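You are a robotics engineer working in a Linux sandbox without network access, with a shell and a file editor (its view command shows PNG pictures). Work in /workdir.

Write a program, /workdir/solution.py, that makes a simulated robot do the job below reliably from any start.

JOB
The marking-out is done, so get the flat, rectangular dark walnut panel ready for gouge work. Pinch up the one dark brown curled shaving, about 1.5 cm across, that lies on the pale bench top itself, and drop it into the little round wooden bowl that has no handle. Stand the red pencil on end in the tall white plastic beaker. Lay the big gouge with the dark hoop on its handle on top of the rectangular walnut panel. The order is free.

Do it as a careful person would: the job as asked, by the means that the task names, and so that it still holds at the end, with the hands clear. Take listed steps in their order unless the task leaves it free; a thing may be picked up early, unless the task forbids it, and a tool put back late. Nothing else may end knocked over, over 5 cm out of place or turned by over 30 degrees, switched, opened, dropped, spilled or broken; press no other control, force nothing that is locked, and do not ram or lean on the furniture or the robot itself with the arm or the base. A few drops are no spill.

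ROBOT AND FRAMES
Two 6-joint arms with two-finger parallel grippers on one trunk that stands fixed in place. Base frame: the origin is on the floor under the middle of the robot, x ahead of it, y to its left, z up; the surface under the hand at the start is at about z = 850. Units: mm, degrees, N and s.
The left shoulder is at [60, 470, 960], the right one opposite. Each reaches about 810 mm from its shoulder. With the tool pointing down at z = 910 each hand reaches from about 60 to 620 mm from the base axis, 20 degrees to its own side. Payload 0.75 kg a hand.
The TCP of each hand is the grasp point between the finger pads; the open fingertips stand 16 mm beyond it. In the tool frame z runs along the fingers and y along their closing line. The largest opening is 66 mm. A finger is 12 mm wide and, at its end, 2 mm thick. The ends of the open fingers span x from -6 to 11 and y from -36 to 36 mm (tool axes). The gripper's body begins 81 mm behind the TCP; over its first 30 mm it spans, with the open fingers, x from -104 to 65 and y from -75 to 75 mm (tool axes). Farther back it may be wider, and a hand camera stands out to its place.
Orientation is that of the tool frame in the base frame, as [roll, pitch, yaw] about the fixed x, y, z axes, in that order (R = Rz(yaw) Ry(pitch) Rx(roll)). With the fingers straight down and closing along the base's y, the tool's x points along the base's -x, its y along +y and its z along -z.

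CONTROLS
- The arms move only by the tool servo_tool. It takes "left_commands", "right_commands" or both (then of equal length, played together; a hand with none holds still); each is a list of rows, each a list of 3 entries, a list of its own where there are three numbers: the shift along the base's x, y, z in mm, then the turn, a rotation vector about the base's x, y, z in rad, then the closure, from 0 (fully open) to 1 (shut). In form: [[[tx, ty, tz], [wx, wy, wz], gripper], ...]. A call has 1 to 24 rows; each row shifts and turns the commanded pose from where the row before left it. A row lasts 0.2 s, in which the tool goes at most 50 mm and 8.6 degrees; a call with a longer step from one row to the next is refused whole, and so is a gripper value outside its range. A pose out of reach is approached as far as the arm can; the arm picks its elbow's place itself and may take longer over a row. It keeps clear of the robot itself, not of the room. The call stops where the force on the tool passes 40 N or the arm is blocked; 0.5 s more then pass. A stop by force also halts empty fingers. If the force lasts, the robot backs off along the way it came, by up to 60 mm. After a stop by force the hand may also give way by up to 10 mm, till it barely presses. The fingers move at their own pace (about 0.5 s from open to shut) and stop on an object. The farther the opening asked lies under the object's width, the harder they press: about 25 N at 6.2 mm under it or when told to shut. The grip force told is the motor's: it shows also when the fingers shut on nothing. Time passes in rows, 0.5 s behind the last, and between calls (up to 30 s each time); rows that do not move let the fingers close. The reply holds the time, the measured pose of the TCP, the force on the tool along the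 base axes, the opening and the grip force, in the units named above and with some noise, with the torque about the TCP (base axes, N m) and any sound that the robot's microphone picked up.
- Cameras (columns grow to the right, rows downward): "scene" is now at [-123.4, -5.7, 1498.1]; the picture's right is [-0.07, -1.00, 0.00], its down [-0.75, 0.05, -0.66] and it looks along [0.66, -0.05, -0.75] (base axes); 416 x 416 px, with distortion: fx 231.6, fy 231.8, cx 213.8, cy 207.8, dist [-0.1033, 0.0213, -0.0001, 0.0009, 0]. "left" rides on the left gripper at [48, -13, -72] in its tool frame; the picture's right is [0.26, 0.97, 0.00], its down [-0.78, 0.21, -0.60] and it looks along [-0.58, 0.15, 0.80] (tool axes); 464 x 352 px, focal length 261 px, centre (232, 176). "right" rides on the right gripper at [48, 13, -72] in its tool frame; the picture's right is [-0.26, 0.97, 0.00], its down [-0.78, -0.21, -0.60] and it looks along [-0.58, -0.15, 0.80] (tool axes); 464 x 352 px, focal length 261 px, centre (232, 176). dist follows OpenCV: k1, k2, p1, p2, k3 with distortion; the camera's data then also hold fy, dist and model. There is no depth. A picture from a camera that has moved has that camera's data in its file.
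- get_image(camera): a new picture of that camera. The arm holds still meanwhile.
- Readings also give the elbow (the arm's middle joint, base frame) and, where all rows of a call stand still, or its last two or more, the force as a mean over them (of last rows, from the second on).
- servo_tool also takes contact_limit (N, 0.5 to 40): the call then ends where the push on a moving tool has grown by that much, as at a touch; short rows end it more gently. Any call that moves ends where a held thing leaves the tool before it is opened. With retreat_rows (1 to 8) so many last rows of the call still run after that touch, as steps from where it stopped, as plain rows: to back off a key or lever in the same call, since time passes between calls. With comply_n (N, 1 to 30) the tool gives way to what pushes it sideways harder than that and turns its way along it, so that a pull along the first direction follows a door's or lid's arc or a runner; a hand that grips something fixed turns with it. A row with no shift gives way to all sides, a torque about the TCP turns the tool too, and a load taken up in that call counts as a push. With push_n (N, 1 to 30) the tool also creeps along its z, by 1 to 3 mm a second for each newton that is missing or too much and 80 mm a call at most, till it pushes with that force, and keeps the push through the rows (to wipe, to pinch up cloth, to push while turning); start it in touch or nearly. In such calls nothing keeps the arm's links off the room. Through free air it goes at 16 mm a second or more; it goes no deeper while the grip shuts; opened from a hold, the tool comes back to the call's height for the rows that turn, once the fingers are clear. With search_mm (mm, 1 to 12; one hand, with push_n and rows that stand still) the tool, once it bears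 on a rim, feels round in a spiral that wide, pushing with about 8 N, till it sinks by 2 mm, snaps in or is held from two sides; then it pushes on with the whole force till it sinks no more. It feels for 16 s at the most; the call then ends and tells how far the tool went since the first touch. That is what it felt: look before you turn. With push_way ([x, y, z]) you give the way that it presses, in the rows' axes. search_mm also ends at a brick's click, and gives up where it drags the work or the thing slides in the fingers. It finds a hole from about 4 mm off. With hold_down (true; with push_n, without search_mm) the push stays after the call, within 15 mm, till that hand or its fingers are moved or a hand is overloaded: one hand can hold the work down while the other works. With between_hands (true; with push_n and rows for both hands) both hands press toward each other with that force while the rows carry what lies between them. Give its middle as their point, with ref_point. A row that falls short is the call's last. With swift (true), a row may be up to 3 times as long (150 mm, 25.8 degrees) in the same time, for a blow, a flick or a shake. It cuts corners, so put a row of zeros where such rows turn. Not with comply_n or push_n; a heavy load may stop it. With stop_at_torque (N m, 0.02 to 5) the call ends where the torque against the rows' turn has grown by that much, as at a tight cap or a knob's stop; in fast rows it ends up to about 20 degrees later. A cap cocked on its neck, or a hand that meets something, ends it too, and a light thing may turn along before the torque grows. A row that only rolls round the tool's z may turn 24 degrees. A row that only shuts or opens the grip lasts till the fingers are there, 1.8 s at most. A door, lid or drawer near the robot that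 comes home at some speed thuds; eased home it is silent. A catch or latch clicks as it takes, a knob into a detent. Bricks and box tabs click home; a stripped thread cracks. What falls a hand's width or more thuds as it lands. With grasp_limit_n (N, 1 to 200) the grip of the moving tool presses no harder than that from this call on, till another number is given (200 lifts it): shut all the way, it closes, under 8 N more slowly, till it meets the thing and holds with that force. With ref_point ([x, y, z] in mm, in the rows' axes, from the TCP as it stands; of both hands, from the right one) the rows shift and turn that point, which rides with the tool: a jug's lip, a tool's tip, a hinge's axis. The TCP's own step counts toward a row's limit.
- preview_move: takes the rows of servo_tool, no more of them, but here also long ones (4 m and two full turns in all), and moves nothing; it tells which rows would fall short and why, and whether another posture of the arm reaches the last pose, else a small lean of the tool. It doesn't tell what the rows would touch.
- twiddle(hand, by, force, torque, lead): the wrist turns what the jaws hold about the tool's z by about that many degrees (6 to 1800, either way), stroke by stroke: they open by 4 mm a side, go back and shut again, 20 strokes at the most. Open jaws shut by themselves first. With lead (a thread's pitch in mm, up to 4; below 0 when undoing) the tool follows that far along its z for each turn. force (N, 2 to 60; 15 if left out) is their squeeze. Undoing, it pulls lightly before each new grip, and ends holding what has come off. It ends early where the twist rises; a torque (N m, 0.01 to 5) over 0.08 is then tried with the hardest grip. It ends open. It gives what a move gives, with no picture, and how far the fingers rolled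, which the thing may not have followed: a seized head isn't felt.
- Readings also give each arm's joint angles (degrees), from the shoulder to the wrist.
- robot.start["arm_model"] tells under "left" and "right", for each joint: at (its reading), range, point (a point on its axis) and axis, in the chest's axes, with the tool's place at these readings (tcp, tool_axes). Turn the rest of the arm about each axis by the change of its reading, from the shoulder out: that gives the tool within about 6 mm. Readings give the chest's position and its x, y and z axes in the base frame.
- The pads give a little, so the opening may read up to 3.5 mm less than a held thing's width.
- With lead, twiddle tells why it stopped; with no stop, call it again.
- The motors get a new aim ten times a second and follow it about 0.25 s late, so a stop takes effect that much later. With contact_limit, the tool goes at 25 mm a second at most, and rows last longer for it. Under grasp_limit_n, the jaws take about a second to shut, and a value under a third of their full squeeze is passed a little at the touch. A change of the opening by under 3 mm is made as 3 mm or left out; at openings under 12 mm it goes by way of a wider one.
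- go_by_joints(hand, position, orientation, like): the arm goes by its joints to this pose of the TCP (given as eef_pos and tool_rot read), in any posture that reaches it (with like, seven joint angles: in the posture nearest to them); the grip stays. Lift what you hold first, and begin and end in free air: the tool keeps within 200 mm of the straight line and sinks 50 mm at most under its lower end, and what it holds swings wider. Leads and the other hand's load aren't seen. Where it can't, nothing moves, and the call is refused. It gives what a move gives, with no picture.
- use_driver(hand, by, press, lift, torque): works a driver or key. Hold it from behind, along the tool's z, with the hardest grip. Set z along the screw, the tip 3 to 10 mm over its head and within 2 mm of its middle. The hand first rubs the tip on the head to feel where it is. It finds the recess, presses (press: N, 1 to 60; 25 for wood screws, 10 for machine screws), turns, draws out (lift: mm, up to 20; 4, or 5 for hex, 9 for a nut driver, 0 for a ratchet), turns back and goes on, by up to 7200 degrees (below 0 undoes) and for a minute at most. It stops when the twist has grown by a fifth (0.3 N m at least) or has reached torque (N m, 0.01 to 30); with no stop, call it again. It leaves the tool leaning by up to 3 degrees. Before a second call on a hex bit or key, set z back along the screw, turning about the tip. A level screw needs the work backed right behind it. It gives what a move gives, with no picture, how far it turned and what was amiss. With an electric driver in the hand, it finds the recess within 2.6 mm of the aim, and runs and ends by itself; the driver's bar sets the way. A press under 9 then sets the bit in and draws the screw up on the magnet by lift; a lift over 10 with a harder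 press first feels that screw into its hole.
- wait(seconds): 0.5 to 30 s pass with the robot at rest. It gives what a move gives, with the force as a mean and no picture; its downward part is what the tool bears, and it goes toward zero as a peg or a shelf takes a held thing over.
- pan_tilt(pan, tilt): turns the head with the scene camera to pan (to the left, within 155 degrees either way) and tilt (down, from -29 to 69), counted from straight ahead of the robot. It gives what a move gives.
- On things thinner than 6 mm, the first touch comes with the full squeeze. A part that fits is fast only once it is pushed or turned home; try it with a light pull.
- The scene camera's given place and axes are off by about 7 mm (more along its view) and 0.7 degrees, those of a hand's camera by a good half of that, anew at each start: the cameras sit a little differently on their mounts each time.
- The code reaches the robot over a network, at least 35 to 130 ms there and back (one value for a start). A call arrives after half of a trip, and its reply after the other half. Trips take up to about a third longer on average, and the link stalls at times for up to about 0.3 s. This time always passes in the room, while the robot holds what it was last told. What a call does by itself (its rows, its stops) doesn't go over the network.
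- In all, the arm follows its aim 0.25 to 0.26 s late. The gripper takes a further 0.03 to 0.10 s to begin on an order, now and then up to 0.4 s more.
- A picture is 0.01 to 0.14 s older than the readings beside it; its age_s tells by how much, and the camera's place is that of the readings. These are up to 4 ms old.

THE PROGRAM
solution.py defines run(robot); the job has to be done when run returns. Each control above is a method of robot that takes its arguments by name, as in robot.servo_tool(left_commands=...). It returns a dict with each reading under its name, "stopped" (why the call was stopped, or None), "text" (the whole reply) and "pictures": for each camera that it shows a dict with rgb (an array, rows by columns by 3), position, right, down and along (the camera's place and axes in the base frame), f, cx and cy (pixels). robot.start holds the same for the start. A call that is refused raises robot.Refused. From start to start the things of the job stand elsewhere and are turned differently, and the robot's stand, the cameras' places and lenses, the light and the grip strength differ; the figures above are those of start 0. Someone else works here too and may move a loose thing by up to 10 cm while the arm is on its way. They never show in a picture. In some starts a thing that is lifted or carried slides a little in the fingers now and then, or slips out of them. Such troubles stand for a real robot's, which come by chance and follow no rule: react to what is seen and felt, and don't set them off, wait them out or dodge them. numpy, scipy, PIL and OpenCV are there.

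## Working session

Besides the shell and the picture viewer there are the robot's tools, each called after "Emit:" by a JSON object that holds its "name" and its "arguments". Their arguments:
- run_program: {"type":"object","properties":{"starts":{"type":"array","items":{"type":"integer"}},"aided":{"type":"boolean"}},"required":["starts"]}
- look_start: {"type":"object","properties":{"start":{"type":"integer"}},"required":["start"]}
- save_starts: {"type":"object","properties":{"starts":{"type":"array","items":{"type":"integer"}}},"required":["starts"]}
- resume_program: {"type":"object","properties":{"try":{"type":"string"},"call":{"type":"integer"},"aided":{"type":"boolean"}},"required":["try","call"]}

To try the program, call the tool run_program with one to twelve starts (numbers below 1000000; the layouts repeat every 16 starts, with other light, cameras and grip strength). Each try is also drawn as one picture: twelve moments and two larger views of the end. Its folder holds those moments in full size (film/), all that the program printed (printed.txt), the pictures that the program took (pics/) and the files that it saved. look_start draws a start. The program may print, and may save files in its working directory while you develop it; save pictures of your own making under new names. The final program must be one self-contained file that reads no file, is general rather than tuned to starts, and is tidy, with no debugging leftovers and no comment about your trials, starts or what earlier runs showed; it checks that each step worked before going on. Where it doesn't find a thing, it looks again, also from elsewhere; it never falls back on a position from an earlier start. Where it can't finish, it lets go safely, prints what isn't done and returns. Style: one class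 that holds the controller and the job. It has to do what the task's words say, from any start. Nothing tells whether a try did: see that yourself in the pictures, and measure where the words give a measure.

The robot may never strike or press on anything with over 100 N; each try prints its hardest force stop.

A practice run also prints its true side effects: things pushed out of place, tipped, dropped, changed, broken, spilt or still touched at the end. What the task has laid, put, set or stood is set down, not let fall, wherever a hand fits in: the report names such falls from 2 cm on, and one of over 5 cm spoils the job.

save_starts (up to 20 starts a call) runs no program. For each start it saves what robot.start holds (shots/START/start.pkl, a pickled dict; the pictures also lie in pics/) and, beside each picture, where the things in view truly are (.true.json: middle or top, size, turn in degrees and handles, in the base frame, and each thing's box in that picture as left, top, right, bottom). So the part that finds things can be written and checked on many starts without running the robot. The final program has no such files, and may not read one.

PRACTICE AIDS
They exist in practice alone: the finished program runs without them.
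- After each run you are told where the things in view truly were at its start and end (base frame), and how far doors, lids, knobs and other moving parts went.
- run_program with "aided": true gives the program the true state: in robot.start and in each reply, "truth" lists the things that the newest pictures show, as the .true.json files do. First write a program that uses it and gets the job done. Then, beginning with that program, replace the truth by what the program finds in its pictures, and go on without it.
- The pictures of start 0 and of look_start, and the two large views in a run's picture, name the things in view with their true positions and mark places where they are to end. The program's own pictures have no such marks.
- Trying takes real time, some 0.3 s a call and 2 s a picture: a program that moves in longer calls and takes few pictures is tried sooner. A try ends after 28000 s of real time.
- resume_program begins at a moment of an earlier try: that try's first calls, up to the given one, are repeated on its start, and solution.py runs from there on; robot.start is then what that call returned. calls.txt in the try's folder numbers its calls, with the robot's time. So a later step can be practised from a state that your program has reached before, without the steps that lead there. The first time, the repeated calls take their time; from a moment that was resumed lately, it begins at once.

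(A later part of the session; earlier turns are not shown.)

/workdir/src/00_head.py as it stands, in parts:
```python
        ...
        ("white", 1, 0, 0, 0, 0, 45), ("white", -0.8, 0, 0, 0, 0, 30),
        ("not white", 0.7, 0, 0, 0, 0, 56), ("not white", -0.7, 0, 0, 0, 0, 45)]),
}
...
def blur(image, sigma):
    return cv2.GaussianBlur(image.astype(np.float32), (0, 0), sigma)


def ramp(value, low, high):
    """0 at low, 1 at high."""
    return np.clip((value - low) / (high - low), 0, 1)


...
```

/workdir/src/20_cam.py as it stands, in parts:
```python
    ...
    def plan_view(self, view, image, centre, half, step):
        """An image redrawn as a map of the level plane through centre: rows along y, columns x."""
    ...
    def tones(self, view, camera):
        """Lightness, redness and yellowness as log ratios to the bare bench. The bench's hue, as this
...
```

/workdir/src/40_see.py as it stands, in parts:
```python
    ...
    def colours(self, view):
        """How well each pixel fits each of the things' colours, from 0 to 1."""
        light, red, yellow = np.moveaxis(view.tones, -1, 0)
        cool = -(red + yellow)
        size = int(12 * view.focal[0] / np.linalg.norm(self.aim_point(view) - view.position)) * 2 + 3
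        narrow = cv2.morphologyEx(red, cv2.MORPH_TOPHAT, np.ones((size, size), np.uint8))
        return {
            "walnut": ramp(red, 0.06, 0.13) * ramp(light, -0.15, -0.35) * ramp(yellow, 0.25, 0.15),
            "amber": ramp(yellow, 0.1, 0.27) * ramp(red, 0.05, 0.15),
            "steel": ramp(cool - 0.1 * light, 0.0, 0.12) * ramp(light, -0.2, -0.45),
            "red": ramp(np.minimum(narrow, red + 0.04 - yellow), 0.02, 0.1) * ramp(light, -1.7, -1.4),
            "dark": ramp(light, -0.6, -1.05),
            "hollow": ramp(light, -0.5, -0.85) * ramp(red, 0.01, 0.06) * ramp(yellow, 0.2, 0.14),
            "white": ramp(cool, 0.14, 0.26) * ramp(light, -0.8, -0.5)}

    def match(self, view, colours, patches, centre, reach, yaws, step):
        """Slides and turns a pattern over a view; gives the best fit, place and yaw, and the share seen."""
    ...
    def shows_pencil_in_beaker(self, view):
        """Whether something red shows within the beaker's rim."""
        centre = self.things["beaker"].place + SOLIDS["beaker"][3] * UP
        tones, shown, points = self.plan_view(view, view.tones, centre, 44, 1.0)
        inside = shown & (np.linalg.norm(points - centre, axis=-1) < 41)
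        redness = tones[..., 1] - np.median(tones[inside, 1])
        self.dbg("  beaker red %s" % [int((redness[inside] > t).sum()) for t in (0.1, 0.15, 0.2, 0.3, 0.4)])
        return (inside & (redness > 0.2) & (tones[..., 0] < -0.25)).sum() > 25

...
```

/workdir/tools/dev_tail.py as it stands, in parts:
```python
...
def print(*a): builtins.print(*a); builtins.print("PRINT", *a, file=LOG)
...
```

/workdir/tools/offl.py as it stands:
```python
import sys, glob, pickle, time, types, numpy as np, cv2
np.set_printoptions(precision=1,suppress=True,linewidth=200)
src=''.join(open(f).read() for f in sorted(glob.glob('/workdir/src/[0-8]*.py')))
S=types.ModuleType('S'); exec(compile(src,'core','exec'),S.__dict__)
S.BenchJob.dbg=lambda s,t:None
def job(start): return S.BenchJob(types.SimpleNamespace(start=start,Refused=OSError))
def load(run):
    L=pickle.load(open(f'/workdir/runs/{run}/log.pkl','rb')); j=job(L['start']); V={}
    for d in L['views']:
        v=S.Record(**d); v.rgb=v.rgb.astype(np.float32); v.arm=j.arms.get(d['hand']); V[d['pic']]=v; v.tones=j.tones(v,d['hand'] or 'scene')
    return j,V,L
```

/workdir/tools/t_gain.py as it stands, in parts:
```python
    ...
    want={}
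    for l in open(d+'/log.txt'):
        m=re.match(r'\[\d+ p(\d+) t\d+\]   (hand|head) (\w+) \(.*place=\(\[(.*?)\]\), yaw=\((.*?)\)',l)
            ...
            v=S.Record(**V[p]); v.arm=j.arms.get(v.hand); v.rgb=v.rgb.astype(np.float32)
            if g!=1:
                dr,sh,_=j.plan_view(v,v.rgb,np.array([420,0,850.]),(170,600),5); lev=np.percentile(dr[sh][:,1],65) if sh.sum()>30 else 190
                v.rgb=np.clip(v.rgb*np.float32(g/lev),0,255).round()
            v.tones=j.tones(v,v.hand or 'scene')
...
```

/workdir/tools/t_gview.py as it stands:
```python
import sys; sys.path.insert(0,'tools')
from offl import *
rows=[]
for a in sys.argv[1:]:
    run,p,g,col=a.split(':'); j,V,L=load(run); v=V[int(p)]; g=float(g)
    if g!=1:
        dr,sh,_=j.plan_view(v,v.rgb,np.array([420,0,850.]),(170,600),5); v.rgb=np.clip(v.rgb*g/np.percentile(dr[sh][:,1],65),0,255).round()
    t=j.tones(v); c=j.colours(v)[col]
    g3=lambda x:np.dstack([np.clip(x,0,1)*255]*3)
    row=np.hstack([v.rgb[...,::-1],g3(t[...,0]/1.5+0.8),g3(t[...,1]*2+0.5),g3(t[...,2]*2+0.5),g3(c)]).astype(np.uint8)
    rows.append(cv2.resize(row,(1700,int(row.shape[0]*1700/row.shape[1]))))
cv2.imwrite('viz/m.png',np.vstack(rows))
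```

```bash
cd /workdir; python - <<'EOF'
def sub(f,a,b,n=1):
    t=open(f).read(); assert t.count(a)==n,(f,a,t.count(a)); open(f,'w').write(t.replace(a,b))
sub('src/40_see.py','''        return {
            "walnut"''','''        bluish = ramp(cool, 0.14, 0.26) * ramp(light, -0.8, -0.5)
        return {
            "walnut"''')
sub('src/40_see.py','''            "white": ramp(cool, 0.14, 0.26) * ramp(light, -0.8, -0.5)}''','''            "bluish": bluish,
            "white": np.maximum(bluish, ramp(blur(view.rgb[..., 0], 0.6), 232, 244) * ramp(view.rgb[..., 2], 235, 250) / 2)}''')
sub('src/00_head.py','("not white", 0.7, 0, 0, 0, 0, 56), ("not white", -0.7, 0, 0, 0, 0, 45)','("not bluish", 0.7, 0, 0, 0, 0, 56), ("not bluish", -0.7, 0, 0, 0, 0, 45)')
t=open('tools/t_gview.py').read()
t=t.replace('''    if g!=1:
        dr,sh,_=j.plan_view(v,v.rgb,np.array([420,0,850.]),(170,600),5); v.rgb=np.clip(v.rgb*g/np.percentile(dr[sh][:,1],65),0,255).round()
    t=j.tones(v);''','''    j=job(L['start'])
    for q,w in V.items():
        if q>int(p): break
        if g!=1:
            dr,sh,_=j.plan_view(w,w.rgb,np.array([420,0,850.]),(170,600),5); w.rgb=np.clip(w.rgb*np.float32(g/(np.percentile(dr[sh][:,1],65) if sh.sum()>30 else 190)),0,255).round()
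        w.tones=j.tones(w,w.hand or 'scene')
    print(a,np.median(j.hues[v.hand or 'scene'],axis=0)*100,len(j.hues[v.hand or 'scene']))
    t=v.tones;''')
open('tools/t_gview.py','w').write(t)
EOF
(python tools/t_gain.py src '[245]' '023_start20[0-8]' | grep beaker > viz/g_old.txt 2>&1 &) ; python tools/t_gain.py src '[1,270]' '023_start20[0-8]' | grep beaker; cat viz/g_old.txt;  python tools/t_gview.py 023_start200:35:270:walnut 023_start204:6:270:hollow 023_start201:29:270:white 023_start200:1:270:white
```

```text
hand beaker 1 33 fit [0.36 0.43 0.58] err [0.   1.41] bad 2 [('208', 17, 4.1), ('208', 29, 4.0)]
hand beaker 270 33 fit [0.05 0.29 0.44] err [1.41 5.1 ] bad 8 [('202', 19, nan), ('203', 34, 5.0), ('207', 29, nan), ('207', 32, 5.1), ('208', 17, 5.1)]
head beaker 1 9 fit [0.32 0.43 0.55] err [0.   0.28] bad 0 []
head beaker 270 9 fit [0.21 0.22 0.44] err [1.41 3.04] bad 3 [('200', 1, nan), ('201', 1, nan), ('204', 1, 4.2)]
hand beaker 245 33 fit [0.25 0.41 0.54] err [1.   2.24] bad 0 []
head beaker 245 9 fit [0.25 0.25 0.47] err [1.41 2.81] bad 1 [('201', 1, 5.1)]
023_start200:35:270:walnut [11.5 11.9] 402
023_start204:6:270:hollow [ 8.4 10.5] 299
023_start201:29:270:white [2.3 6.1] 208
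023_start200:1:270:white [7.4 9.6] 186
```

View /workdir/viz/m.png

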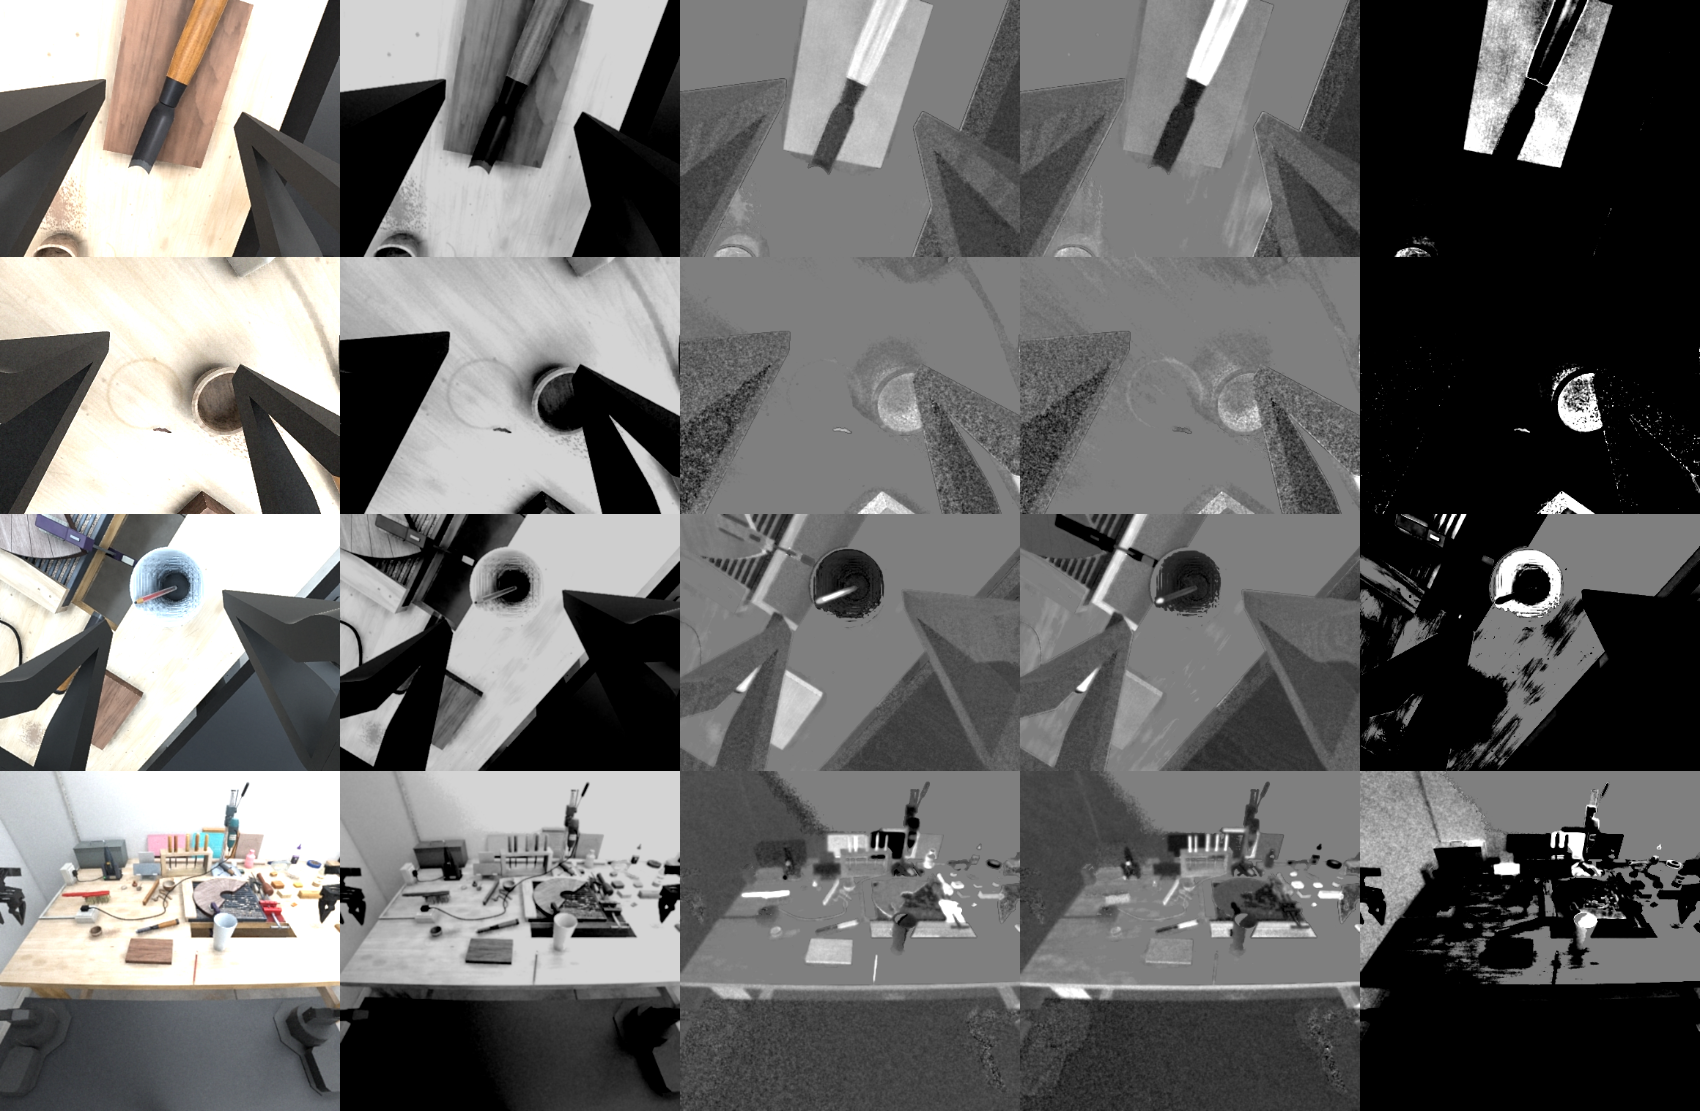

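```bash
cd /workdir; grep -B2 streak runs/023_start203/log.txt | grep 'hand bowl\|streak' | cut -c1-100; cat > tools/t_inside.py <<'EOF'
import sys; sys.path.insert(0,'tools')
from offl import *
import re
crops=[]
for d in [d for p in sys.argv[2:] for d in sorted(glob.glob('runs/'+p))]:
    for g in eval(sys.argv[1]):
        j,V,L=load(d[5:]); j=job(L['start']); out=[]; j.dbg=lambda t: out.append(t)
        lines=[(int(m.group(1)),m.group(2)) for m in (re.match(r'\[\d+ p(\d+) t\d+\]   (streak|beaker red)',l) for l in open(d+'/log.txt')) if m]
        found={(int(m.group(1)),m.group(2)):np.array(eval('['+m.group(3)+']'),float) for m in (re.match(r'\[\d+ p(\d+) t\d+\]   hand (bowl|beaker) \(fit.*place=\(\[(.*?)\]\)',l) for l in open(d+'/log.txt')) if m}
        for q,w in V.items():
            if g!=1:
                dr,sh,_=j.plan_view(w,w.rgb,np.array([420,0,850.]),(170,600),5); w.rgb=np.clip(w.rgb*np.float32(g/(np.percentile(dr[sh][:,1],65) if sh.sum()>30 else 190)),0,255).round()
            w.tones=j.tones(w,w.hand or 'scene')
        o=[]
        for p,k in lines:
            n='bowl' if k=='streak' else 'beaker'; j.things={n:S.Record(place=found[p,n],yaw=0)}
            r=(j.shows_shaving_in_bowl if n=='bowl' else j.shows_pencil_in_beaker)(V[p]); o.append('p%d %s%s'%(p,out[-1].split(None,1)[1].replace('red ',''),'+' if r else '-'))
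        print(d[5:],g,' '.join(o))
EOF
python - <<'EOF'
def sub(f,a,b,n=1):
    t=open(f).read(); assert t.count(a)==n,(f,a,t.count(a)); open(f,'w').write(t.replace(a,b))
sub('/workdir/src/40_see.py','''[int((redness[inside] > t).sum()) for t in (0.1, 0.15, 0.2, 0.3, 0.4)])''','''[int((inside & (redness > t) & (tones[..., 0] < -0.25)).sum()) for t in (0.1, 0.15, 0.2, 0.3, 0.4)])''')
EOF
python tools/t_inside.py '[1,265]' '023_start20[0-7]' | sed 's/\[[0-9]*, [0-9]*, /[/g'
```

```text
[43 p12 t80]   hand bowl (fit=(0.79), place=([568., 335., 850.]), yaw=(0.0), seen=(1.0))
[43 p12 t80]   streak 0.17
[45 p13 t85]   hand bowl (fit=(0.76), place=([568., 334., 850.]), yaw=(0.0), seen=(1.0))
[45 p13 t85]   streak 0.33
[48 p14 t93]   hand bowl (fit=(0.54), place=([569., 334., 850.]), yaw=(0.0), seen=(1.0))
[48 p14 t93]   streak 0.03
[236 p42 t471]   hand bowl (fit=(0.80), place=([569., 335., 850.]), yaw=(0.0), seen=(1.0))
[236 p42 t471]   streak 0.51
[239 p43 t479]   hand bowl (fit=(0.75), place=([568., 334., 850.]), yaw=(0.0), seen=(1.0))
[239 p43 t479]   streak 0.44
[242 p44 t487]   hand bowl (fit=(0.46), place=([569., 335., 850.]), yaw=(0.0), seen=(1.0))
[242 p44 t487]   streak 0.04
023_start200 1 p13 0.09- p14 0.01- p15 1.47+ p20 [0, 0, 0]- p29 [230, 154, 94]+
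023_start200 265 p13 0.08- p14 0.02- p15 1.67+ p20 [0, 0, 0]- p29 [232, 157, 99]+
023_start201 1 p14 3.08+ p19 [0, 0, 0]- p29 [238, 149, 92]+
023_start201 265 p14 3.27+ p19 [0, 0, 0]- p29 [243, 154, 95]+
023_start202 1 p14 4.15+ p19 [0, 0, 0]- p25 [185, 129, 85]+
023_start202 265 p14 4.24+ p19 [0, 0, 0]- p25 [188, 132, 86]+
023_start203 1 p12 0.17- p13 0.33- p14 0.03- p19 [0, 0, 0]- p28 [0, 0, 0]- p34 [176, 127, 90]+ p42 0.51- p43 0.44- p44 0.04- p45 [177, 128, 92]+
023_start203 265 p12 0.17- p13 0.36- p14 0.05- p19 [0, 0, 0]- p28 [0, 0, 0]- p34 [184, 134, 93]+ p42 0.59- p43 0.51- p44 0.05- p45 [180, 131, 97]+
023_start204 1 p13 4.12+ p18 [0, 0, 0]- p28 [228, 169, 103]+
023_start204 265 p13 4.31+ p18 [0, 0, 0]- p28 [231, 172, 104]+
023_start205 1 p14 3.93+ p19 [0, 0, 0]- p25 [228, 153, 90]+
023_start205 265 p14 4.06+ p19 [0, 0, 0]- p25 [232, 157, 91]+
023_start206 1 p15 3.75+ p20 [0, 0, 0]- p26 [184, 129, 87]+
023_start206 265 p15 4.00+ p20 [0, 0, 0]- p26 [192, 135, 90]+
023_start207 1 p14 2.34+ p19 [0, 0, 0]- p32 [253, 188, 119]+
023_start207 265 p14 2.28+ p19 [0, 0, 0]- p32 [257, 190, 121]+
```

```bash
cd /workdir; python - <<'EOF'
import sys; sys.path.insert(0,'tools')
from offl import *
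ims=[]
for run,ps,c in (('023_start203',(6,12,13,14,42),(568,335)),('023_start200',(6,13,14,15,15),None),('023_start211',(6,12,13,14,14),None)):
    j,V,L=load(run)
    for p in ps:
        v=V[p]; cc=np.array([*(c or V[ps[-1]].things['bowl']['place'][:2]),879.])
        im,_,_=j.plan_view(v,v.rgb,cc,40,0.25); im=np.clip(im*1.4,0,255).astype(np.uint8)[...,::-1].copy(); cv2.putText(im,run[-3:]+':%d'%p,(2,12),0,0.5,(0,255,0),1); ims.append(im)
cv2.imwrite('viz/m.png',np.vstack([np.hstack(ims[k:k+5]) for k in range(0,len(ims),5)]))
EOF
```

```text
(no output)
```

View /workdir/viz/m.png

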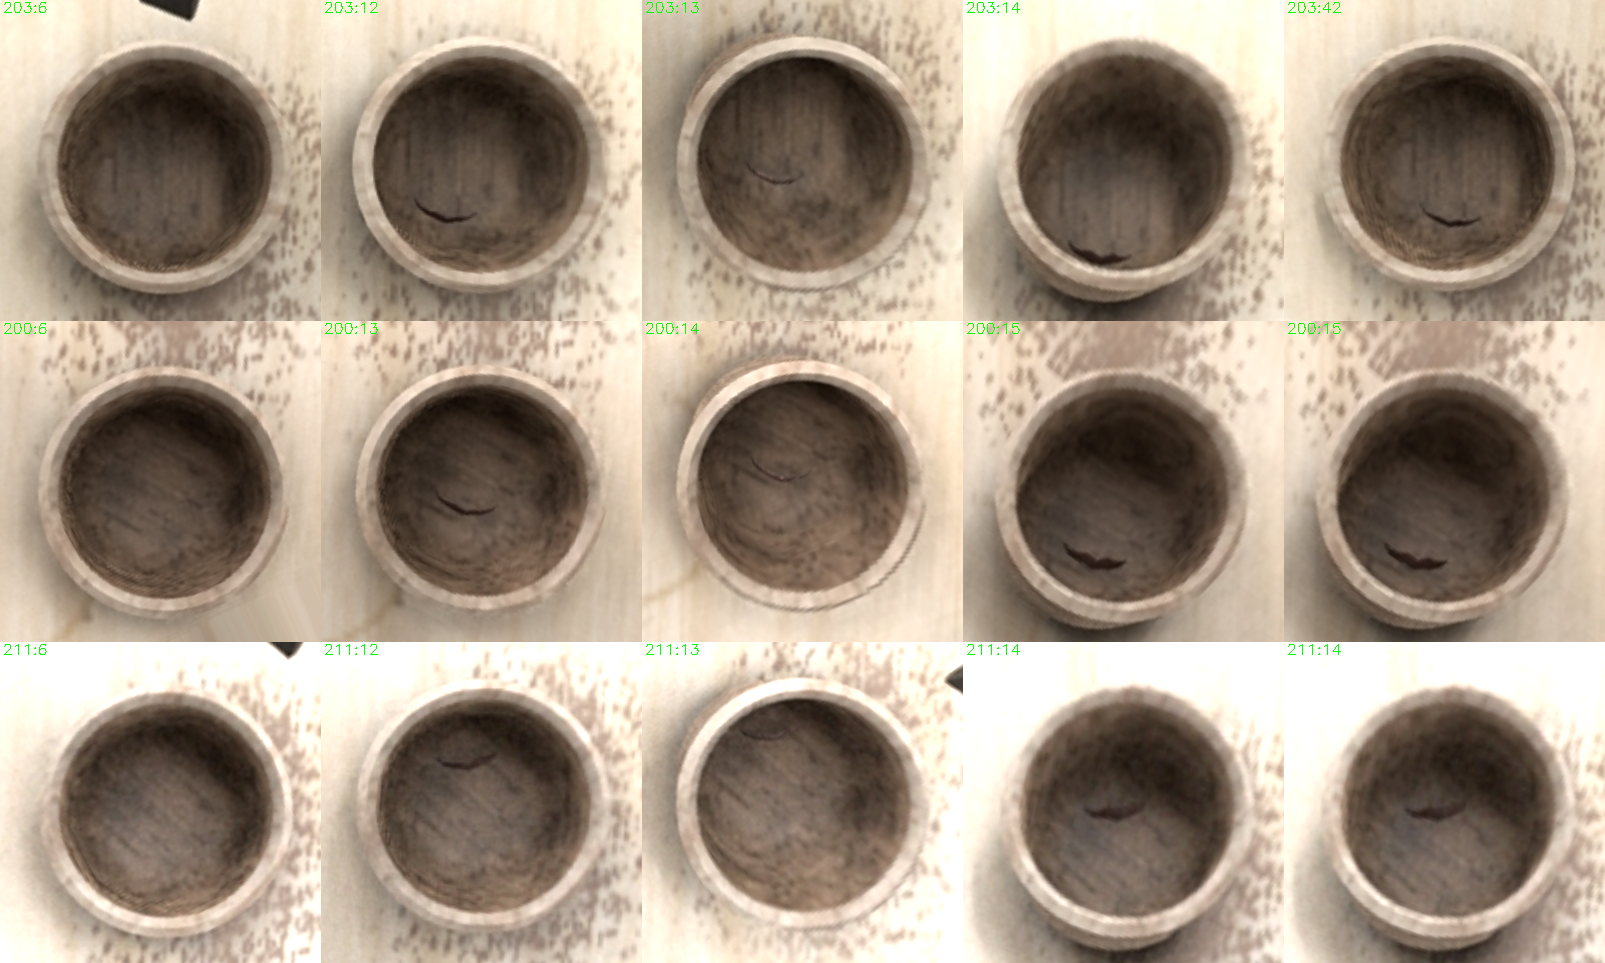

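```bash
cd /workdir && ls src tools && wc -l src/* && cat tools/build.sh && ls runs | tail -20
```

```text
src:
00_head.py
05_init.py
10_kin.py
20_cam.py
30_cal.py
40_see.py
50_plan.py
60_move.py
70_world.py
80_job.py
90_tail.py

tools:
build.sh
cal1.py
cal2.py
cal3.py
dev_tail.py
exp_grip.py
exp_pinch.py
fing.py
fing2.py
fric.py
grid.py
gview.py
kin.py
lags.py
lay.py
mkexp.sh
mont.py
offl.py
pp.py
probe_base.py
pv.py
sum.py
t_bowl.py
t_bowl_view.py
t_cal.py
t_expo.py
t_gain.py
t_geo.py
t_gview.py
t_held.py
t_hue.py
t_inbowl.py
t_inside.py
t_pinch.py
t_plan.py
t_scene.py
t_shav.py
t_streak.py
t_streak2.py
t_tone.py
  128 src/00_head.py
   15 src/05_init.py
   65 src/10_kin.py
  119 src/20_cam.py
  111 src/30_cal.py
  127 src/40_see.py
  266 src/50_plan.py
  110 src/60_move.py
  147 src/70_world.py
  266 src/80_job.py
    4 src/90_tail.py
 1358 total
#!/bin/bash
cd /workdir
if [ "$1" = final ]; then cat src/*.py | grep -v 'self\.dbg' > solution.py; else cat src/[0-8]*.py tools/dev_tail.py > solution.py; fi
python -m py_compile solution.py && wc -l solution.py
021_start107
021_start97
022_start102
022_start105
022_start107
022_start96
022_start97
022_start99
023_start200
023_start201
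023_start202
023_start203
023_start204
023_start205
023_start206
023_start207
023_start208
023_start209
023_start210
023_start211
```

```bash
cd /workdir && cat src/00_head* src/05_init* src/10_kin* src/20_cam* src/30_cal*
```

```text
"""Gets the walnut panel ready for gouge work.

The shaving goes into the bowl, the pencil into the beaker and the gouge onto the panel.
Lengths are in mm, angles in radians, and places in the base frame unless a name says otherwise.
"""
from itertools import product
from types import SimpleNamespace as Record

import cv2
import numpy as np
from scipy.ndimage import map_coordinates
from scipy.optimize import least_squares, minimize
from scipy.sparse.csgraph import dijkstra
from scipy.spatial.transform import Rotation

DEG = np.pi / 180
UP = np.array([0.0, 0.0, 1.0])
FINGERS_DOWN = np.diag([-1.0, 1.0, -1.0])
BENCH = 850.0
BENCH_HUE = (0.075, 0.1)                         # pale wood: log of red over green, and of green over blue

# The arm and its hand (tool axes).
JOINTS = [0, 1, 3, 4, 5, 6]                      # the readings that belong to real joints
JOINT_PLAY = np.array([0.15, 0.7, 0.48, 0.2, 0.25, 0.15]) * DEG    # lag from friction, each way
WIDEST = 66.0
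TIP = np.array([5.5, 0.0, 16.0])                 # middle of the shut fingertips
TIP_HALF_WIDTH = 5.0
FINGER_BACK = np.array([0.2, 0.42, -1.0])        # a finger's outline, from its tip's +x corner
FINGER_FRONT = np.array([-0.35, 0.09, -1.0])     # and from its -x corner
HAND_BALLS = np.array([                          # x, y, z and radius of the gripper's body and cameras
    [0, -50, -96, 26], [0, 0, -96, 26], [0, 50, -96, 26], [48, 0, -85, 22],
    [-80, 0, -118, 30], [0, 0, -135, 36], [0, 0, -200, 45]], float)
FINGER_BALLS = 24                                # so many of an arm's balls trace its fingers
FAST, CAREFUL, SLOW, CREEP = 34.0, 20.0, 8.0, 2.5    # paces, in mm a row
PARK = np.array([280.0, 500.0, 1160.0])          # the left hand's; the right one's lies opposite

# The things: half length, half width, rounding and height of the room that each takes up.
SOLIDS = {"panel": (100, 65, 0, 22), "gouge": (100, 0, 15, 30), "pencil": (83, 0, 4, 8),
          "shaving": (7, 0, 2.5, 5), "bowl": (0, 0, 31, 29), "beaker": (0, 0, 46, 165)}
CLUTTER_FRONT, CLUTTER_HEIGHT = 590, 105         # allowed for whatever stands beyond the things
PENCIL_FOOT = 11.0                               # over the bench, when it stands in the beaker
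PENCIL_GRIP = 62.0                               # from the middle of its red paint
GOUGE_GRIP, GOUGE_BALANCE = -28.0, -15.0         # from its middle toward its edge
HANDLE_AXIS = 14.0
HOVER, LIFT = 42.0, 55.0                         # back along the fingers before a grasp, and up after it
OVER_RIM = 183.0                                 # the pencil's lift over its place in the beaker
DROP_HEIGHT = 20.0                               # of the fingertips in the bowl, over the bench
OPENINGS = {"shaving": 24.0, "pencil": 26.0, "gouge": 40.0}
PINCHES = {"shaving": 2.6, "pencil": 0.0, "gouge": 0.0}      # a full squeeze would flick the shaving away
WIDTHS = {"shaving": (1.5, 21), "pencil": (3, 11), "gouge": (17, 34)}      # as read when held
STEP, TOUCH_LAG, EASE = 1.5, 2.0, 2.5            # a touch-down's step, the lag that ends it, and its easing off
LOOK_DISTANCE, CLOSE_LOOK = 230.0, 150.0
ATTEMPTS = 6
RELEASE = 18.0                                   # the opening inside the bowl and the beaker

# How each thing looks from above: the height of its outline, the angles to try, and its patches.
# A patch is (colour, weight, x, y, half length, half width, rounding) in the thing's own axes.
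# A "not" colour only counts against a match; the others count for it where seen and else against.
LOOKS = {
    "panel": (11, range(0, 180, 6), [
        ("walnut", 1, 0, 0, 100, 65, 0),
        ("not walnut", 0.7, 0, 0, 100, 65, 15), ("not walnut", -0.7, 0, 0, 100, 65, 0)]),
    "gouge": (14, range(0, 360, 6), [
        ("amber", 1, -48, 0, 50, 13, 0), ("steel", 0.4, -105, 0, 6, 13, 0), ("steel", 0.5, 56, 0, 54, 11, 0),
        ("not amber", 0.5, -48, 0, 50, 13, 12), ("not amber", -0.5, -48, 0, 50, 13, 0),
        ("not steel", 0.3, 56, 26, 54, 10, 0), ("not steel", 0.3, 56, -26, 54, 10, 0)]),
    "pencil": (4, range(0, 180, 3), [
        ("red", 1, 0, 0, 67, 3.5, 0), ("not red", 0.1, 0, 0, 67, 3.5, 10), ("not red", -0.1, 0, 0, 67, 3.5, 0),
        ("not walnut", 0.4, 0, 12, 67, 3.5, 0), ("not walnut", 0.4, 0, -12, 67, 3.5, 0)]),
    "bowl": (29, [0], [
        ("hollow", 1, 0, 0, 0, 0, 26), ("not dark", 0.6, 0, 0, 0, 0, 46), ("not dark", -0.6, 0, 0, 0, 0, 29)]),
    "beaker": (165, [0], [
        ("white", 1, 0, 0, 0, 0, 45), ("white", -0.8, 0, 0, 0, 0, 30),
        ("not bluish", 0.7, 0, 0, 0, 0, 56), ("not bluish", -0.7, 0, 0, 0, 0, 45)]),
}
LEAST_FIT = {"panel": 0.22, "gouge": 0.22, "pencil": 0.17, "bowl": 0.3, "beaker": 0.22}
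WORK_CENTRE, WORK_HALF = np.array([430.0, 30.0]), np.array([230.0, 530.0])    # where the arms reach


def turn(axis, angle):
    """Rotation matrices about the x (0), y (1) or z (2) axis."""
    angle = np.asarray(angle, float)
    i, j = (axis + 1) % 3, (axis + 2) % 3
    matrix = np.zeros(angle.shape + (3, 3))
    matrix[..., axis, axis] = 1
    matrix[..., i, i] = matrix[..., j, j] = np.cos(angle)
    matrix[..., j, i] = np.sin(angle)
    matrix[..., i, j] = -np.sin(angle)
    return matrix


def heading(yaw):
    """Level unit vectors."""
    return turn(2, yaw)[..., 0]


def tool_axes(yaw, pitch=0.0, roll=0.0):
    """Fingers down, closing across the heading yaw, pitched back along it and rolled round it."""
    return turn(2, yaw) @ turn(0, roll) @ turn(1, pitch) @ FINGERS_DOWN


def choices(*values):
    """Every combination of the values, as one flat array for each."""
    return [grid.ravel() for grid in np.meshgrid(*values, indexing="ij")]


def wrap(angle, period=2 * np.pi):
    return (angle + period / 2) % period - period / 2


def blur(image, sigma):
    return cv2.GaussianBlur(image.astype(np.float32), (0, 0), sigma)


def ramp(value, low, high):
    """0 at low, 1 at high."""
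    return np.clip((value - low) / (high - low), 0, 1)


def box_distance(x, y, half_x, half_y):
    """Signed distance from a rectangle round the origin."""
    dx, dy = abs(x) - half_x, abs(y) - half_y
    return np.hypot(np.maximum(dx, 0), np.maximum(dy, 0)) + np.minimum(np.maximum(dx, dy), 0)


class BenchJob:
    """The controller and the job."""

    def __init__(self, robot):
        self.robot = robot
        self.failures = (RuntimeError, LookupError, ValueError, robot.Refused)
        self.reading = robot.start
        self.arms = {name: self.make_arm(name) for name in ("left", "right")}
        self.hues = {camera: [BENCH_HUE] * 10 for camera in ("scene", "left", "right")}
        self.things = {}                     # where each thing is believed to be
        self.from_head = {}                  # where the head's camera last showed it
        self.offsets = {}                    # from there to where the hands find it
        self.scene_shift = np.zeros(3)       # the usual such offset
        self.handled = set()                 # the things that have been taken up
        self.placed = set()                  # and those that have then been let go where they belong
        self.troubles = 0
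        self.random = np.random.default_rng(0)

    # ------------------------------------------------------------------ kinematics

    def make_arm(self, name):
        """An arm's geometry, with the state of its controller and of its calibration."""
        start = self.robot.start
        model = start["arm_model"][name]
        points = np.array(model["point"])
        sense = np.sign(model["axis"][0][2])
        upper = turn(2, -sense * model["at"][0] * DEG) @ (points[3] - points[1])
        position, axes = self.read_pose(name)
        picture = start["pictures"][name]
        return Record(
            name=name, sense=sense, shoulder=points[1] + start["chest position"],
            upper=np.linalg.norm(upper), fore=np.linalg.norm(points[5] - points[3]),
            hand=np.linalg.norm(model["tcp"] - points[5]),
            kink=np.arctan2(upper[0], upper[2]) - model["at"][1] * DEG,
            limits=np.array(model["range"])[JOINTS].T * DEG,
            lens=axes.T @ (picture["position"] - position),
            lens_axes=axes.T @ np.column_stack([picture[k] for k in ("right", "down", "along")]),
            command=(position, axes), rising=np.ones(6, bool), lags=np.array([-JOINT_PLAY, JOINT_PLAY]),
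            closure=0.0, opening=WIDEST, load=None,
            errors=np.zeros(12), tips=None, views=[], ties=[])

    @staticmethod
    def forward(arm, joints):
        """TCP, tool axes, elbow and wrist for joint angles (any leading shape)."""
        q = np.moveaxis(joints, -1, 0)
        base = turn(2, arm.sense * q[0])
        elbow = arm.shoulder + (base @ turn(1, q[1] + arm.kink))[..., 2] * arm.upper
        fore = base @ turn(1, q[1] + q[2])
        wrist = elbow + fore[..., 2] * arm.fore
        axes = fore @ turn(2, arm.sense * q[3]) @ turn(1, q[4]) @ turn(2, arm.sense * q[5])
        return wrist + axes[..., 2] * arm.hand, axes, elbow, wrist

    @staticmethod
    def inverse(arm, position, axes, reached=False):
        """Joint angles with the elbow up and the wrist bent forward; NaN for a pose out of reach."""
        span = position - axes[..., 2] * arm.hand - arm.shoulder
        length = np.linalg.norm(span, axis=-1)
        yaw = np.arctan2(span[..., 1], span[..., 0])
        slope = np.arccos(span[..., 2] / length)
        if reached:
            length = min(length, arm.upper + arm.fore - 0.01)
        excess = arm.upper ** 2 - arm.fore ** 2
        with np.errstate(invalid="ignore"):
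            upper = slope - np.arccos((length ** 2 + excess) / (2 * arm.upper * length))
            fore = slope + np.arccos((length ** 2 - excess) / (2 * arm.fore * length))
        wrist = np.swapaxes(turn(2, yaw) @ turn(1, fore), -1, -2) @ axes
        return np.stack([arm.sense * yaw, upper - arm.kink, fore - upper + arm.kink,
                         arm.sense * np.arctan2(wrist[..., 1, 2], wrist[..., 0, 2]),
                         np.arccos(np.clip(wrist[..., 2, 2], -1, 1)),
                         arm.sense * np.arctan2(wrist[..., 2, 1], -wrist[..., 2, 0])], axis=-1)

    def read_pose(self, name):
        angles = self.reading[name + "_tool_rot"]
        return (np.array(self.reading[name + "_eef_pos"], float),
                Rotation.from_euler("xyz", angles, degrees=True).as_matrix())

    def joints(self, arm):
        """The true joint angles: the readings, corrected by the calibration."""
        return self.inverse(arm, *self.read_pose(arm.name), reached=True) + arm.errors[:6]

    def pose(self, arm):
        return self.forward(arm, self.joints(arm))[:2]

    # ------------------------------------------------------------------ cameras

    def make_view(self, picture, arm=None):
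        """A picture with its camera; a hand's picture also has the joints as they were read."""
        view = Record(
            rgb=picture["rgb"].astype(np.float32), arm=arm, position=np.array(picture["position"]),
            axes=np.column_stack([picture[k] for k in ("right", "down", "along")]),
            focal=np.array([picture["f"], picture.get("fy", picture["f"])]),
            centre=np.array([picture["cx"], picture["cy"]]) - 0.5,
            dist=np.array(picture.get("dist", np.zeros(5)), float),
            free=np.ones(picture["rgb"].shape[:2], np.uint8))
        if arm:
            axes = view.axes @ arm.lens_axes.T
            view.joints = self.inverse(arm, view.position - axes @ arm.lens, axes, reached=True)
            view.opening = self.reading[arm.name + "_width"]
            self.correct_view(view)
        view.tones = self.tones(view, arm.name if arm else "scene")
        return view

    def hand_view(self, arm):
        view = self.make_view(self.robot.get_image(camera=arm.name)["pictures"][arm.name], arm)
        if arm.tips is not None and view.opening > WIDEST - 3:
            self.learn_from(view)
        return view

    def scene_view(self):
        """A picture from the head, with the arms and a carried gouge masked out."""
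        view = self.make_view(self.robot.get_image(camera="scene")["pictures"]["scene"])
        for arm in self.arms.values():
            bulky = arm.load if arm.load and arm.load.name == "gouge" else None
            centres, radii = self.balls(arm, self.joints(arm), arm.opening, bulky)
            local = (centres - self.scene_shift - view.position) @ view.axes
            for pixel, size in zip(self.to_pixels(view, local), (radii + 14) * view.focal[0] / local[:, 2]):
                cv2.circle(view.free, pixel.round().astype(int), max(int(size), 1), 0, -1)
        return view

    @staticmethod
    def mount(arm, errors):
        """The hand camera's place and axes in the tool frame."""
        return arm.lens + errors[6:9], Rotation.from_rotvec(errors[9:]).as_matrix() @ arm.lens_axes

    def camera_pose(self, arm, joints, errors):
        position, axes = self.forward(arm, joints + errors[:6])[:2]
        lens, lens_axes = self.mount(arm, errors)
        return position + axes @ lens, axes @ lens_axes

    def correct_view(self, view):
        """Gives a hand's view its calibrated place, and masks out the fingers."""
        arm = view.arm
        view.position, view.axes = self.camera_pose(arm, view.joints, arm.errors)
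        lens, lens_axes = self.mount(arm, arm.errors)
        covered = np.zeros_like(view.free)
        for outline in self.finger_outlines(view.opening, 60):
            if view.opening < WIDEST - 10:       # the fingers' roots then stand in the view
                outline = np.vstack([outline, outline[1] + [0, 70, 0], outline[1] - [0, 70, 0]])
            pixels = self.to_pixels(view, (outline - lens) @ lens_axes)
            cv2.fillConvexPoly(covered, cv2.convexHull(pixels.round().astype(np.int32)), 1)
        view.free = 1 - cv2.dilate(covered, np.ones((9, 9), np.uint8))

    @staticmethod
    def finger_outlines(opening, length):
        """Four points along each finger's outline, round its tip, in the tool frame."""
        back = TIP + [TIP_HALF_WIDTH, opening / 2, 0]
        front = TIP + [-TIP_HALF_WIDTH, opening / 2, 0]
        outline = np.array([back + FINGER_BACK * length, back, front, front + FINGER_FRONT * length])
        return np.array([outline, outline * [1, -1, 1]])

    @staticmethod
    def to_pixels(view, points):
        """Pixels of points in the camera's own frame; what lies behind it goes far outside."""
        x, y = np.moveaxis(points[..., :2] / np.maximum(points[..., 2:], 1e-3), -1, 0)
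        k1, k2, p1, p2, k3 = view.dist
        r2 = np.minimum(x * x + y * y, 3.0)
        gain = 1 + r2 * (k1 + r2 * (k2 + r2 * k3))
        bent = np.stack([x * gain + 2 * p1 * x * y + p2 * (r2 + 2 * x * x),
                         y * gain + 2 * p2 * x * y + p1 * (r2 + 2 * y * y)], axis=-1)
        return np.clip(bent * view.focal + view.centre, -1e4, 1e4)

    def sample(self, view, image, points):
        """An image's values at these points, and which of the points the view shows."""
        pixels = self.to_pixels(view, (points - view.position) @ view.axes)
        where = [pixels[..., 1], pixels[..., 0]]
        return (map_coordinates(image, where, order=1),
                map_coordinates(view.free, where, order=0) > 0)

    def plan_view(self, view, image, centre, half, step):
        """An image redrawn as a map of the level plane through centre: rows along y, columns x."""
        x, y = np.meshgrid(*[np.arange(-h, h + step / 2, step) for h in np.broadcast_to(half, 2)])
        points = centre + np.dstack([x, y, 0 * x])
        local = (points - view.position) @ view.axes
        pixels = self.to_pixels(view, local).astype(np.float32)
        shown = cv2.remap(view.free, pixels, None, cv2.INTER_NEAREST) > 0
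        shown &= view.position[2] - centre[2] > 0.35 * np.linalg.norm(local, axis=-1)
        if shown.any():
            image = blur(image, max(0.3, 0.35 * step * view.focal[0] / np.median(local[shown, 2])))
        drawn = cv2.remap(image, pixels, None, cv2.INTER_LINEAR, borderMode=cv2.BORDER_REPLICATE)
        return drawn, shown, points

    def bench_samples(self, view, tones):
        """The tones of the light pixels where the bench should be."""
        drawn, shown, _ = self.plan_view(view, tones, np.array([420, 0, BENCH]), (170, 600), 5)
        seen = drawn[shown] if shown.sum() > 30 else tones[view.free > 0]
        return seen[seen[:, 0] > np.percentile(seen[:, 0], 80) - 0.4]

    def tones(self, view, camera):
        """Lightness, redness and yellowness as log ratios to the bare bench. The bench's hue, as this
        camera has shown it so far, fills in for over-exposed channels."""
        rgb = blur(view.rgb, 0.6)
        logs, clipped = np.log(rgb + 4), ramp(rgb, 240, 252)
        bench = self.bench_samples(view, np.dstack([logs.mean(axis=2), -np.diff(logs), clipped[..., 0]]))[::5]
        warmth = bench[:, 1] + bench[:, 2]
        self.hues[camera] += list(bench[(bench[:, 3] < 0.1) & (warmth > 0.02) & (warmth < 0.33), 1:3])
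        hue = np.median(self.hues[camera], axis=0).astype(np.float32)
        for channel in (1, 0):
            lost = logs[..., channel + 1] + hue[channel] - logs[..., channel]
            logs[..., channel] += clipped[..., channel] * np.maximum(lost, 0)
        tones = np.dstack([logs.mean(axis=2), -np.diff(logs) - hue])
        tones[..., 0] -= np.median(self.bench_samples(view, tones)[:, 0])
        return tones
    # ------------------------------------------------------------------ calibration

    def find_fingertips(self, arm, views):
        """Fits the open fingers' outline to the pictures, which tells how the camera sits."""
        view = views[0]
        light = blur(np.max([v.rgb.mean(axis=2) for v in views], axis=0), 0.8)
        light = ramp(light, 40, np.percentile(light, 70))
        outlines = self.finger_outlines(WIDEST, 18)
        share = np.linspace(0.1, 0.9, 12)[:, None, None, None]
        points = outlines[:, :-1] + share * np.diff(outlines, axis=1)

        def pixels(tool_points, shift):
            return self.to_pixels(view, (tool_points - arm.lens - shift) @ arm.lens_axes)

        corners = pixels(outlines, 0)
        outward = np.diff(corners, axis=1)[..., ::-1] * [1, -1]
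        outward /= np.linalg.norm(outward, axis=-1, keepdims=True)
        inward = corners.mean(axis=1, keepdims=True) - corners[:, 1:]
        outward *= -np.sign((outward * inward).sum(axis=-1, keepdims=True))

        def mismatch(shift, gap):
            edge = pixels(points, shift)
            inside, outside = [map_coordinates(light, (edge + s * outward).T[::-1], order=1)
                               for s in (-gap, gap)]
            return (inside - outside).mean()

        shift = min(product(np.arange(-10.0, 11, 2), repeat=3), key=lambda s: mismatch(np.array(s), 4))
        for gap in (3, 1):
            simplex = np.vstack([shift, shift + np.eye(3)])
            shift = minimize(mismatch, shift, args=(gap,), method="Nelder-Mead",
                             options={"initial_simplex": simplex, "xatol": 0.05}).x
        arm.tips = pixels(outlines[:, 1:3], shift)
        arm.errors[6:9] = shift

    def grain(self, view, centre):
        """The bench's fine pattern as a map, and where the map is bare bench."""
        drawn, shown, points = self.plan_view(view, view.tones, centre, 230, 1.0)
        soft = blur(drawn, 2)
        bare = shown & (soft[..., 0] > -0.6) & (abs(soft[..., 1]) < 0.1) & (abs(soft[..., 2]) < 0.13)
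        bare &= np.linalg.norm(points - view.position, axis=-1) < 480
        bare = cv2.erode(bare.astype(np.uint8), np.ones((7, 7), np.uint8))
        light = drawn[..., 0] * bare
        fine, coarse = [blur(light, s) / (blur(bare, s) + 1e-3) for s in (0.9, 3.5)]
        return np.clip(fine - coarse, -0.06, 0.06) * bare, bare, points

    def tie_views(self, new, old, search):
        """Pairs of rays, each in its camera's frame, that meet on the same mark on the bench."""
        centre = self.aim_point(new)
        grain, bare, points = self.grain(new, centre)
        other, other_bare, _ = self.grain(old, centre)
        half, rim = 18, 18 + search
        usable = cv2.blur((bare & other_bare).astype(np.float32), (2 * half + 1,) * 2) > 0.9
        usable[:rim] = usable[-rim:] = usable[:, :rim] = usable[:, -rim:] = False
        marks = cv2.goodFeaturesToTrack(grain, 60, 0.02, 16, mask=usable.astype(np.uint8), blockSize=9)
        pairs = []
        for col, row in [] if marks is None else marks[:, 0].astype(int):
            fit = cv2.matchTemplate(other[row - rim:row + rim + 1, col - rim:col + rim + 1],
                                    grain[row - half:row + half + 1, col - half:col + half + 1],
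                                    cv2.TM_CCOEFF_NORMED)
            _, best, _, (i, j) = cv2.minMaxLoc(fit)
            if best < 0.5 or not (0 < i < 2 * search and 0 < j < 2 * search):
                continue
            fraction = [(c - a) / (2 * (2 * b - a - c) + 1e-9)
                        for a, b, c in (fit[j, i - 1:i + 2], fit[j - 1:j + 2, i])]
            if cv2.circle(fit, (i, j), 5, 0, -1).max() < best - 0.08:
                shift = np.append(np.array([i, j]) + fraction - search, 0)
                pairs.append([points[row, col], points[row, col] + shift])
        if len(pairs) >= 4:
            here, there = np.swapaxes(pairs, 0, 1)
            new.arm.ties.append([(v.joints, (p - v.position) @ v.axes) for v, p in ((new, here), (old, there))])

    @staticmethod
    def aim_point(view):
        """The place on the bench that a hand's view shows best."""
        ray = view.axes @ [0, -0.25, 1]
        return view.position + ray * (view.position[2] - BENCH) / max(-ray[2], 0.4)

    def fit_errors(self, arm):
        """Finds the joints' and the camera mount's errors with which all the pictures agree."""
        spread = np.r_[np.multiply([0.01, 0.7, 0.7, 2.5, 2.5, 2.5], DEG), [3.0] * 3, [0.4 * DEG] * 3]
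        corners = self.finger_outlines(WIDEST, 1)[:, 1:3]

        def on_bench(joints, rays, errors):
            position, axes = self.camera_pose(arm, joints, errors)
            rays = rays @ axes.T
            return position[:2] + rays[:, :2] * (BENCH - position[2]) / rays[:, 2:]

        def misfit(scaled):
            errors = scaled * spread
            lens, lens_axes = self.mount(arm, errors)
            tips = self.to_pixels(arm.views[0], (corners - lens) @ lens_axes) - arm.tips
            gaps = [(on_bench(*a, errors) - on_bench(*b, errors)).ravel() for a, b in arm.ties]
            return np.concatenate([np.tile(scaled / 3, 9), np.tile(tips.ravel(), 4)] + gaps)

        scaled = np.clip(arm.errors / spread, -4.9, 4.9)
        for loss in ("soft_l1", "cauchy"):
            scaled = least_squares(misfit, scaled, bounds=(-5, 5), loss=loss, f_scale=1.5, max_nfev=25).x
        arm.errors = scaled * spread
        for view in arm.views:
            self.correct_view(view)

    def learn_from(self, view, search=14):
        """Adds a view with open fingers to its arm's calibration."""
        arm = view.arm
        centre = self.aim_point(view)
        for old in sorted(arm.views, key=lambda v: np.linalg.norm(self.aim_point(v) - centre))[:3]:
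            self.tie_views(view, old, search)
        arm.views.append(view)
        del arm.views[4:-16], arm.ties[6:-30]
        self.fit_errors(arm)
```

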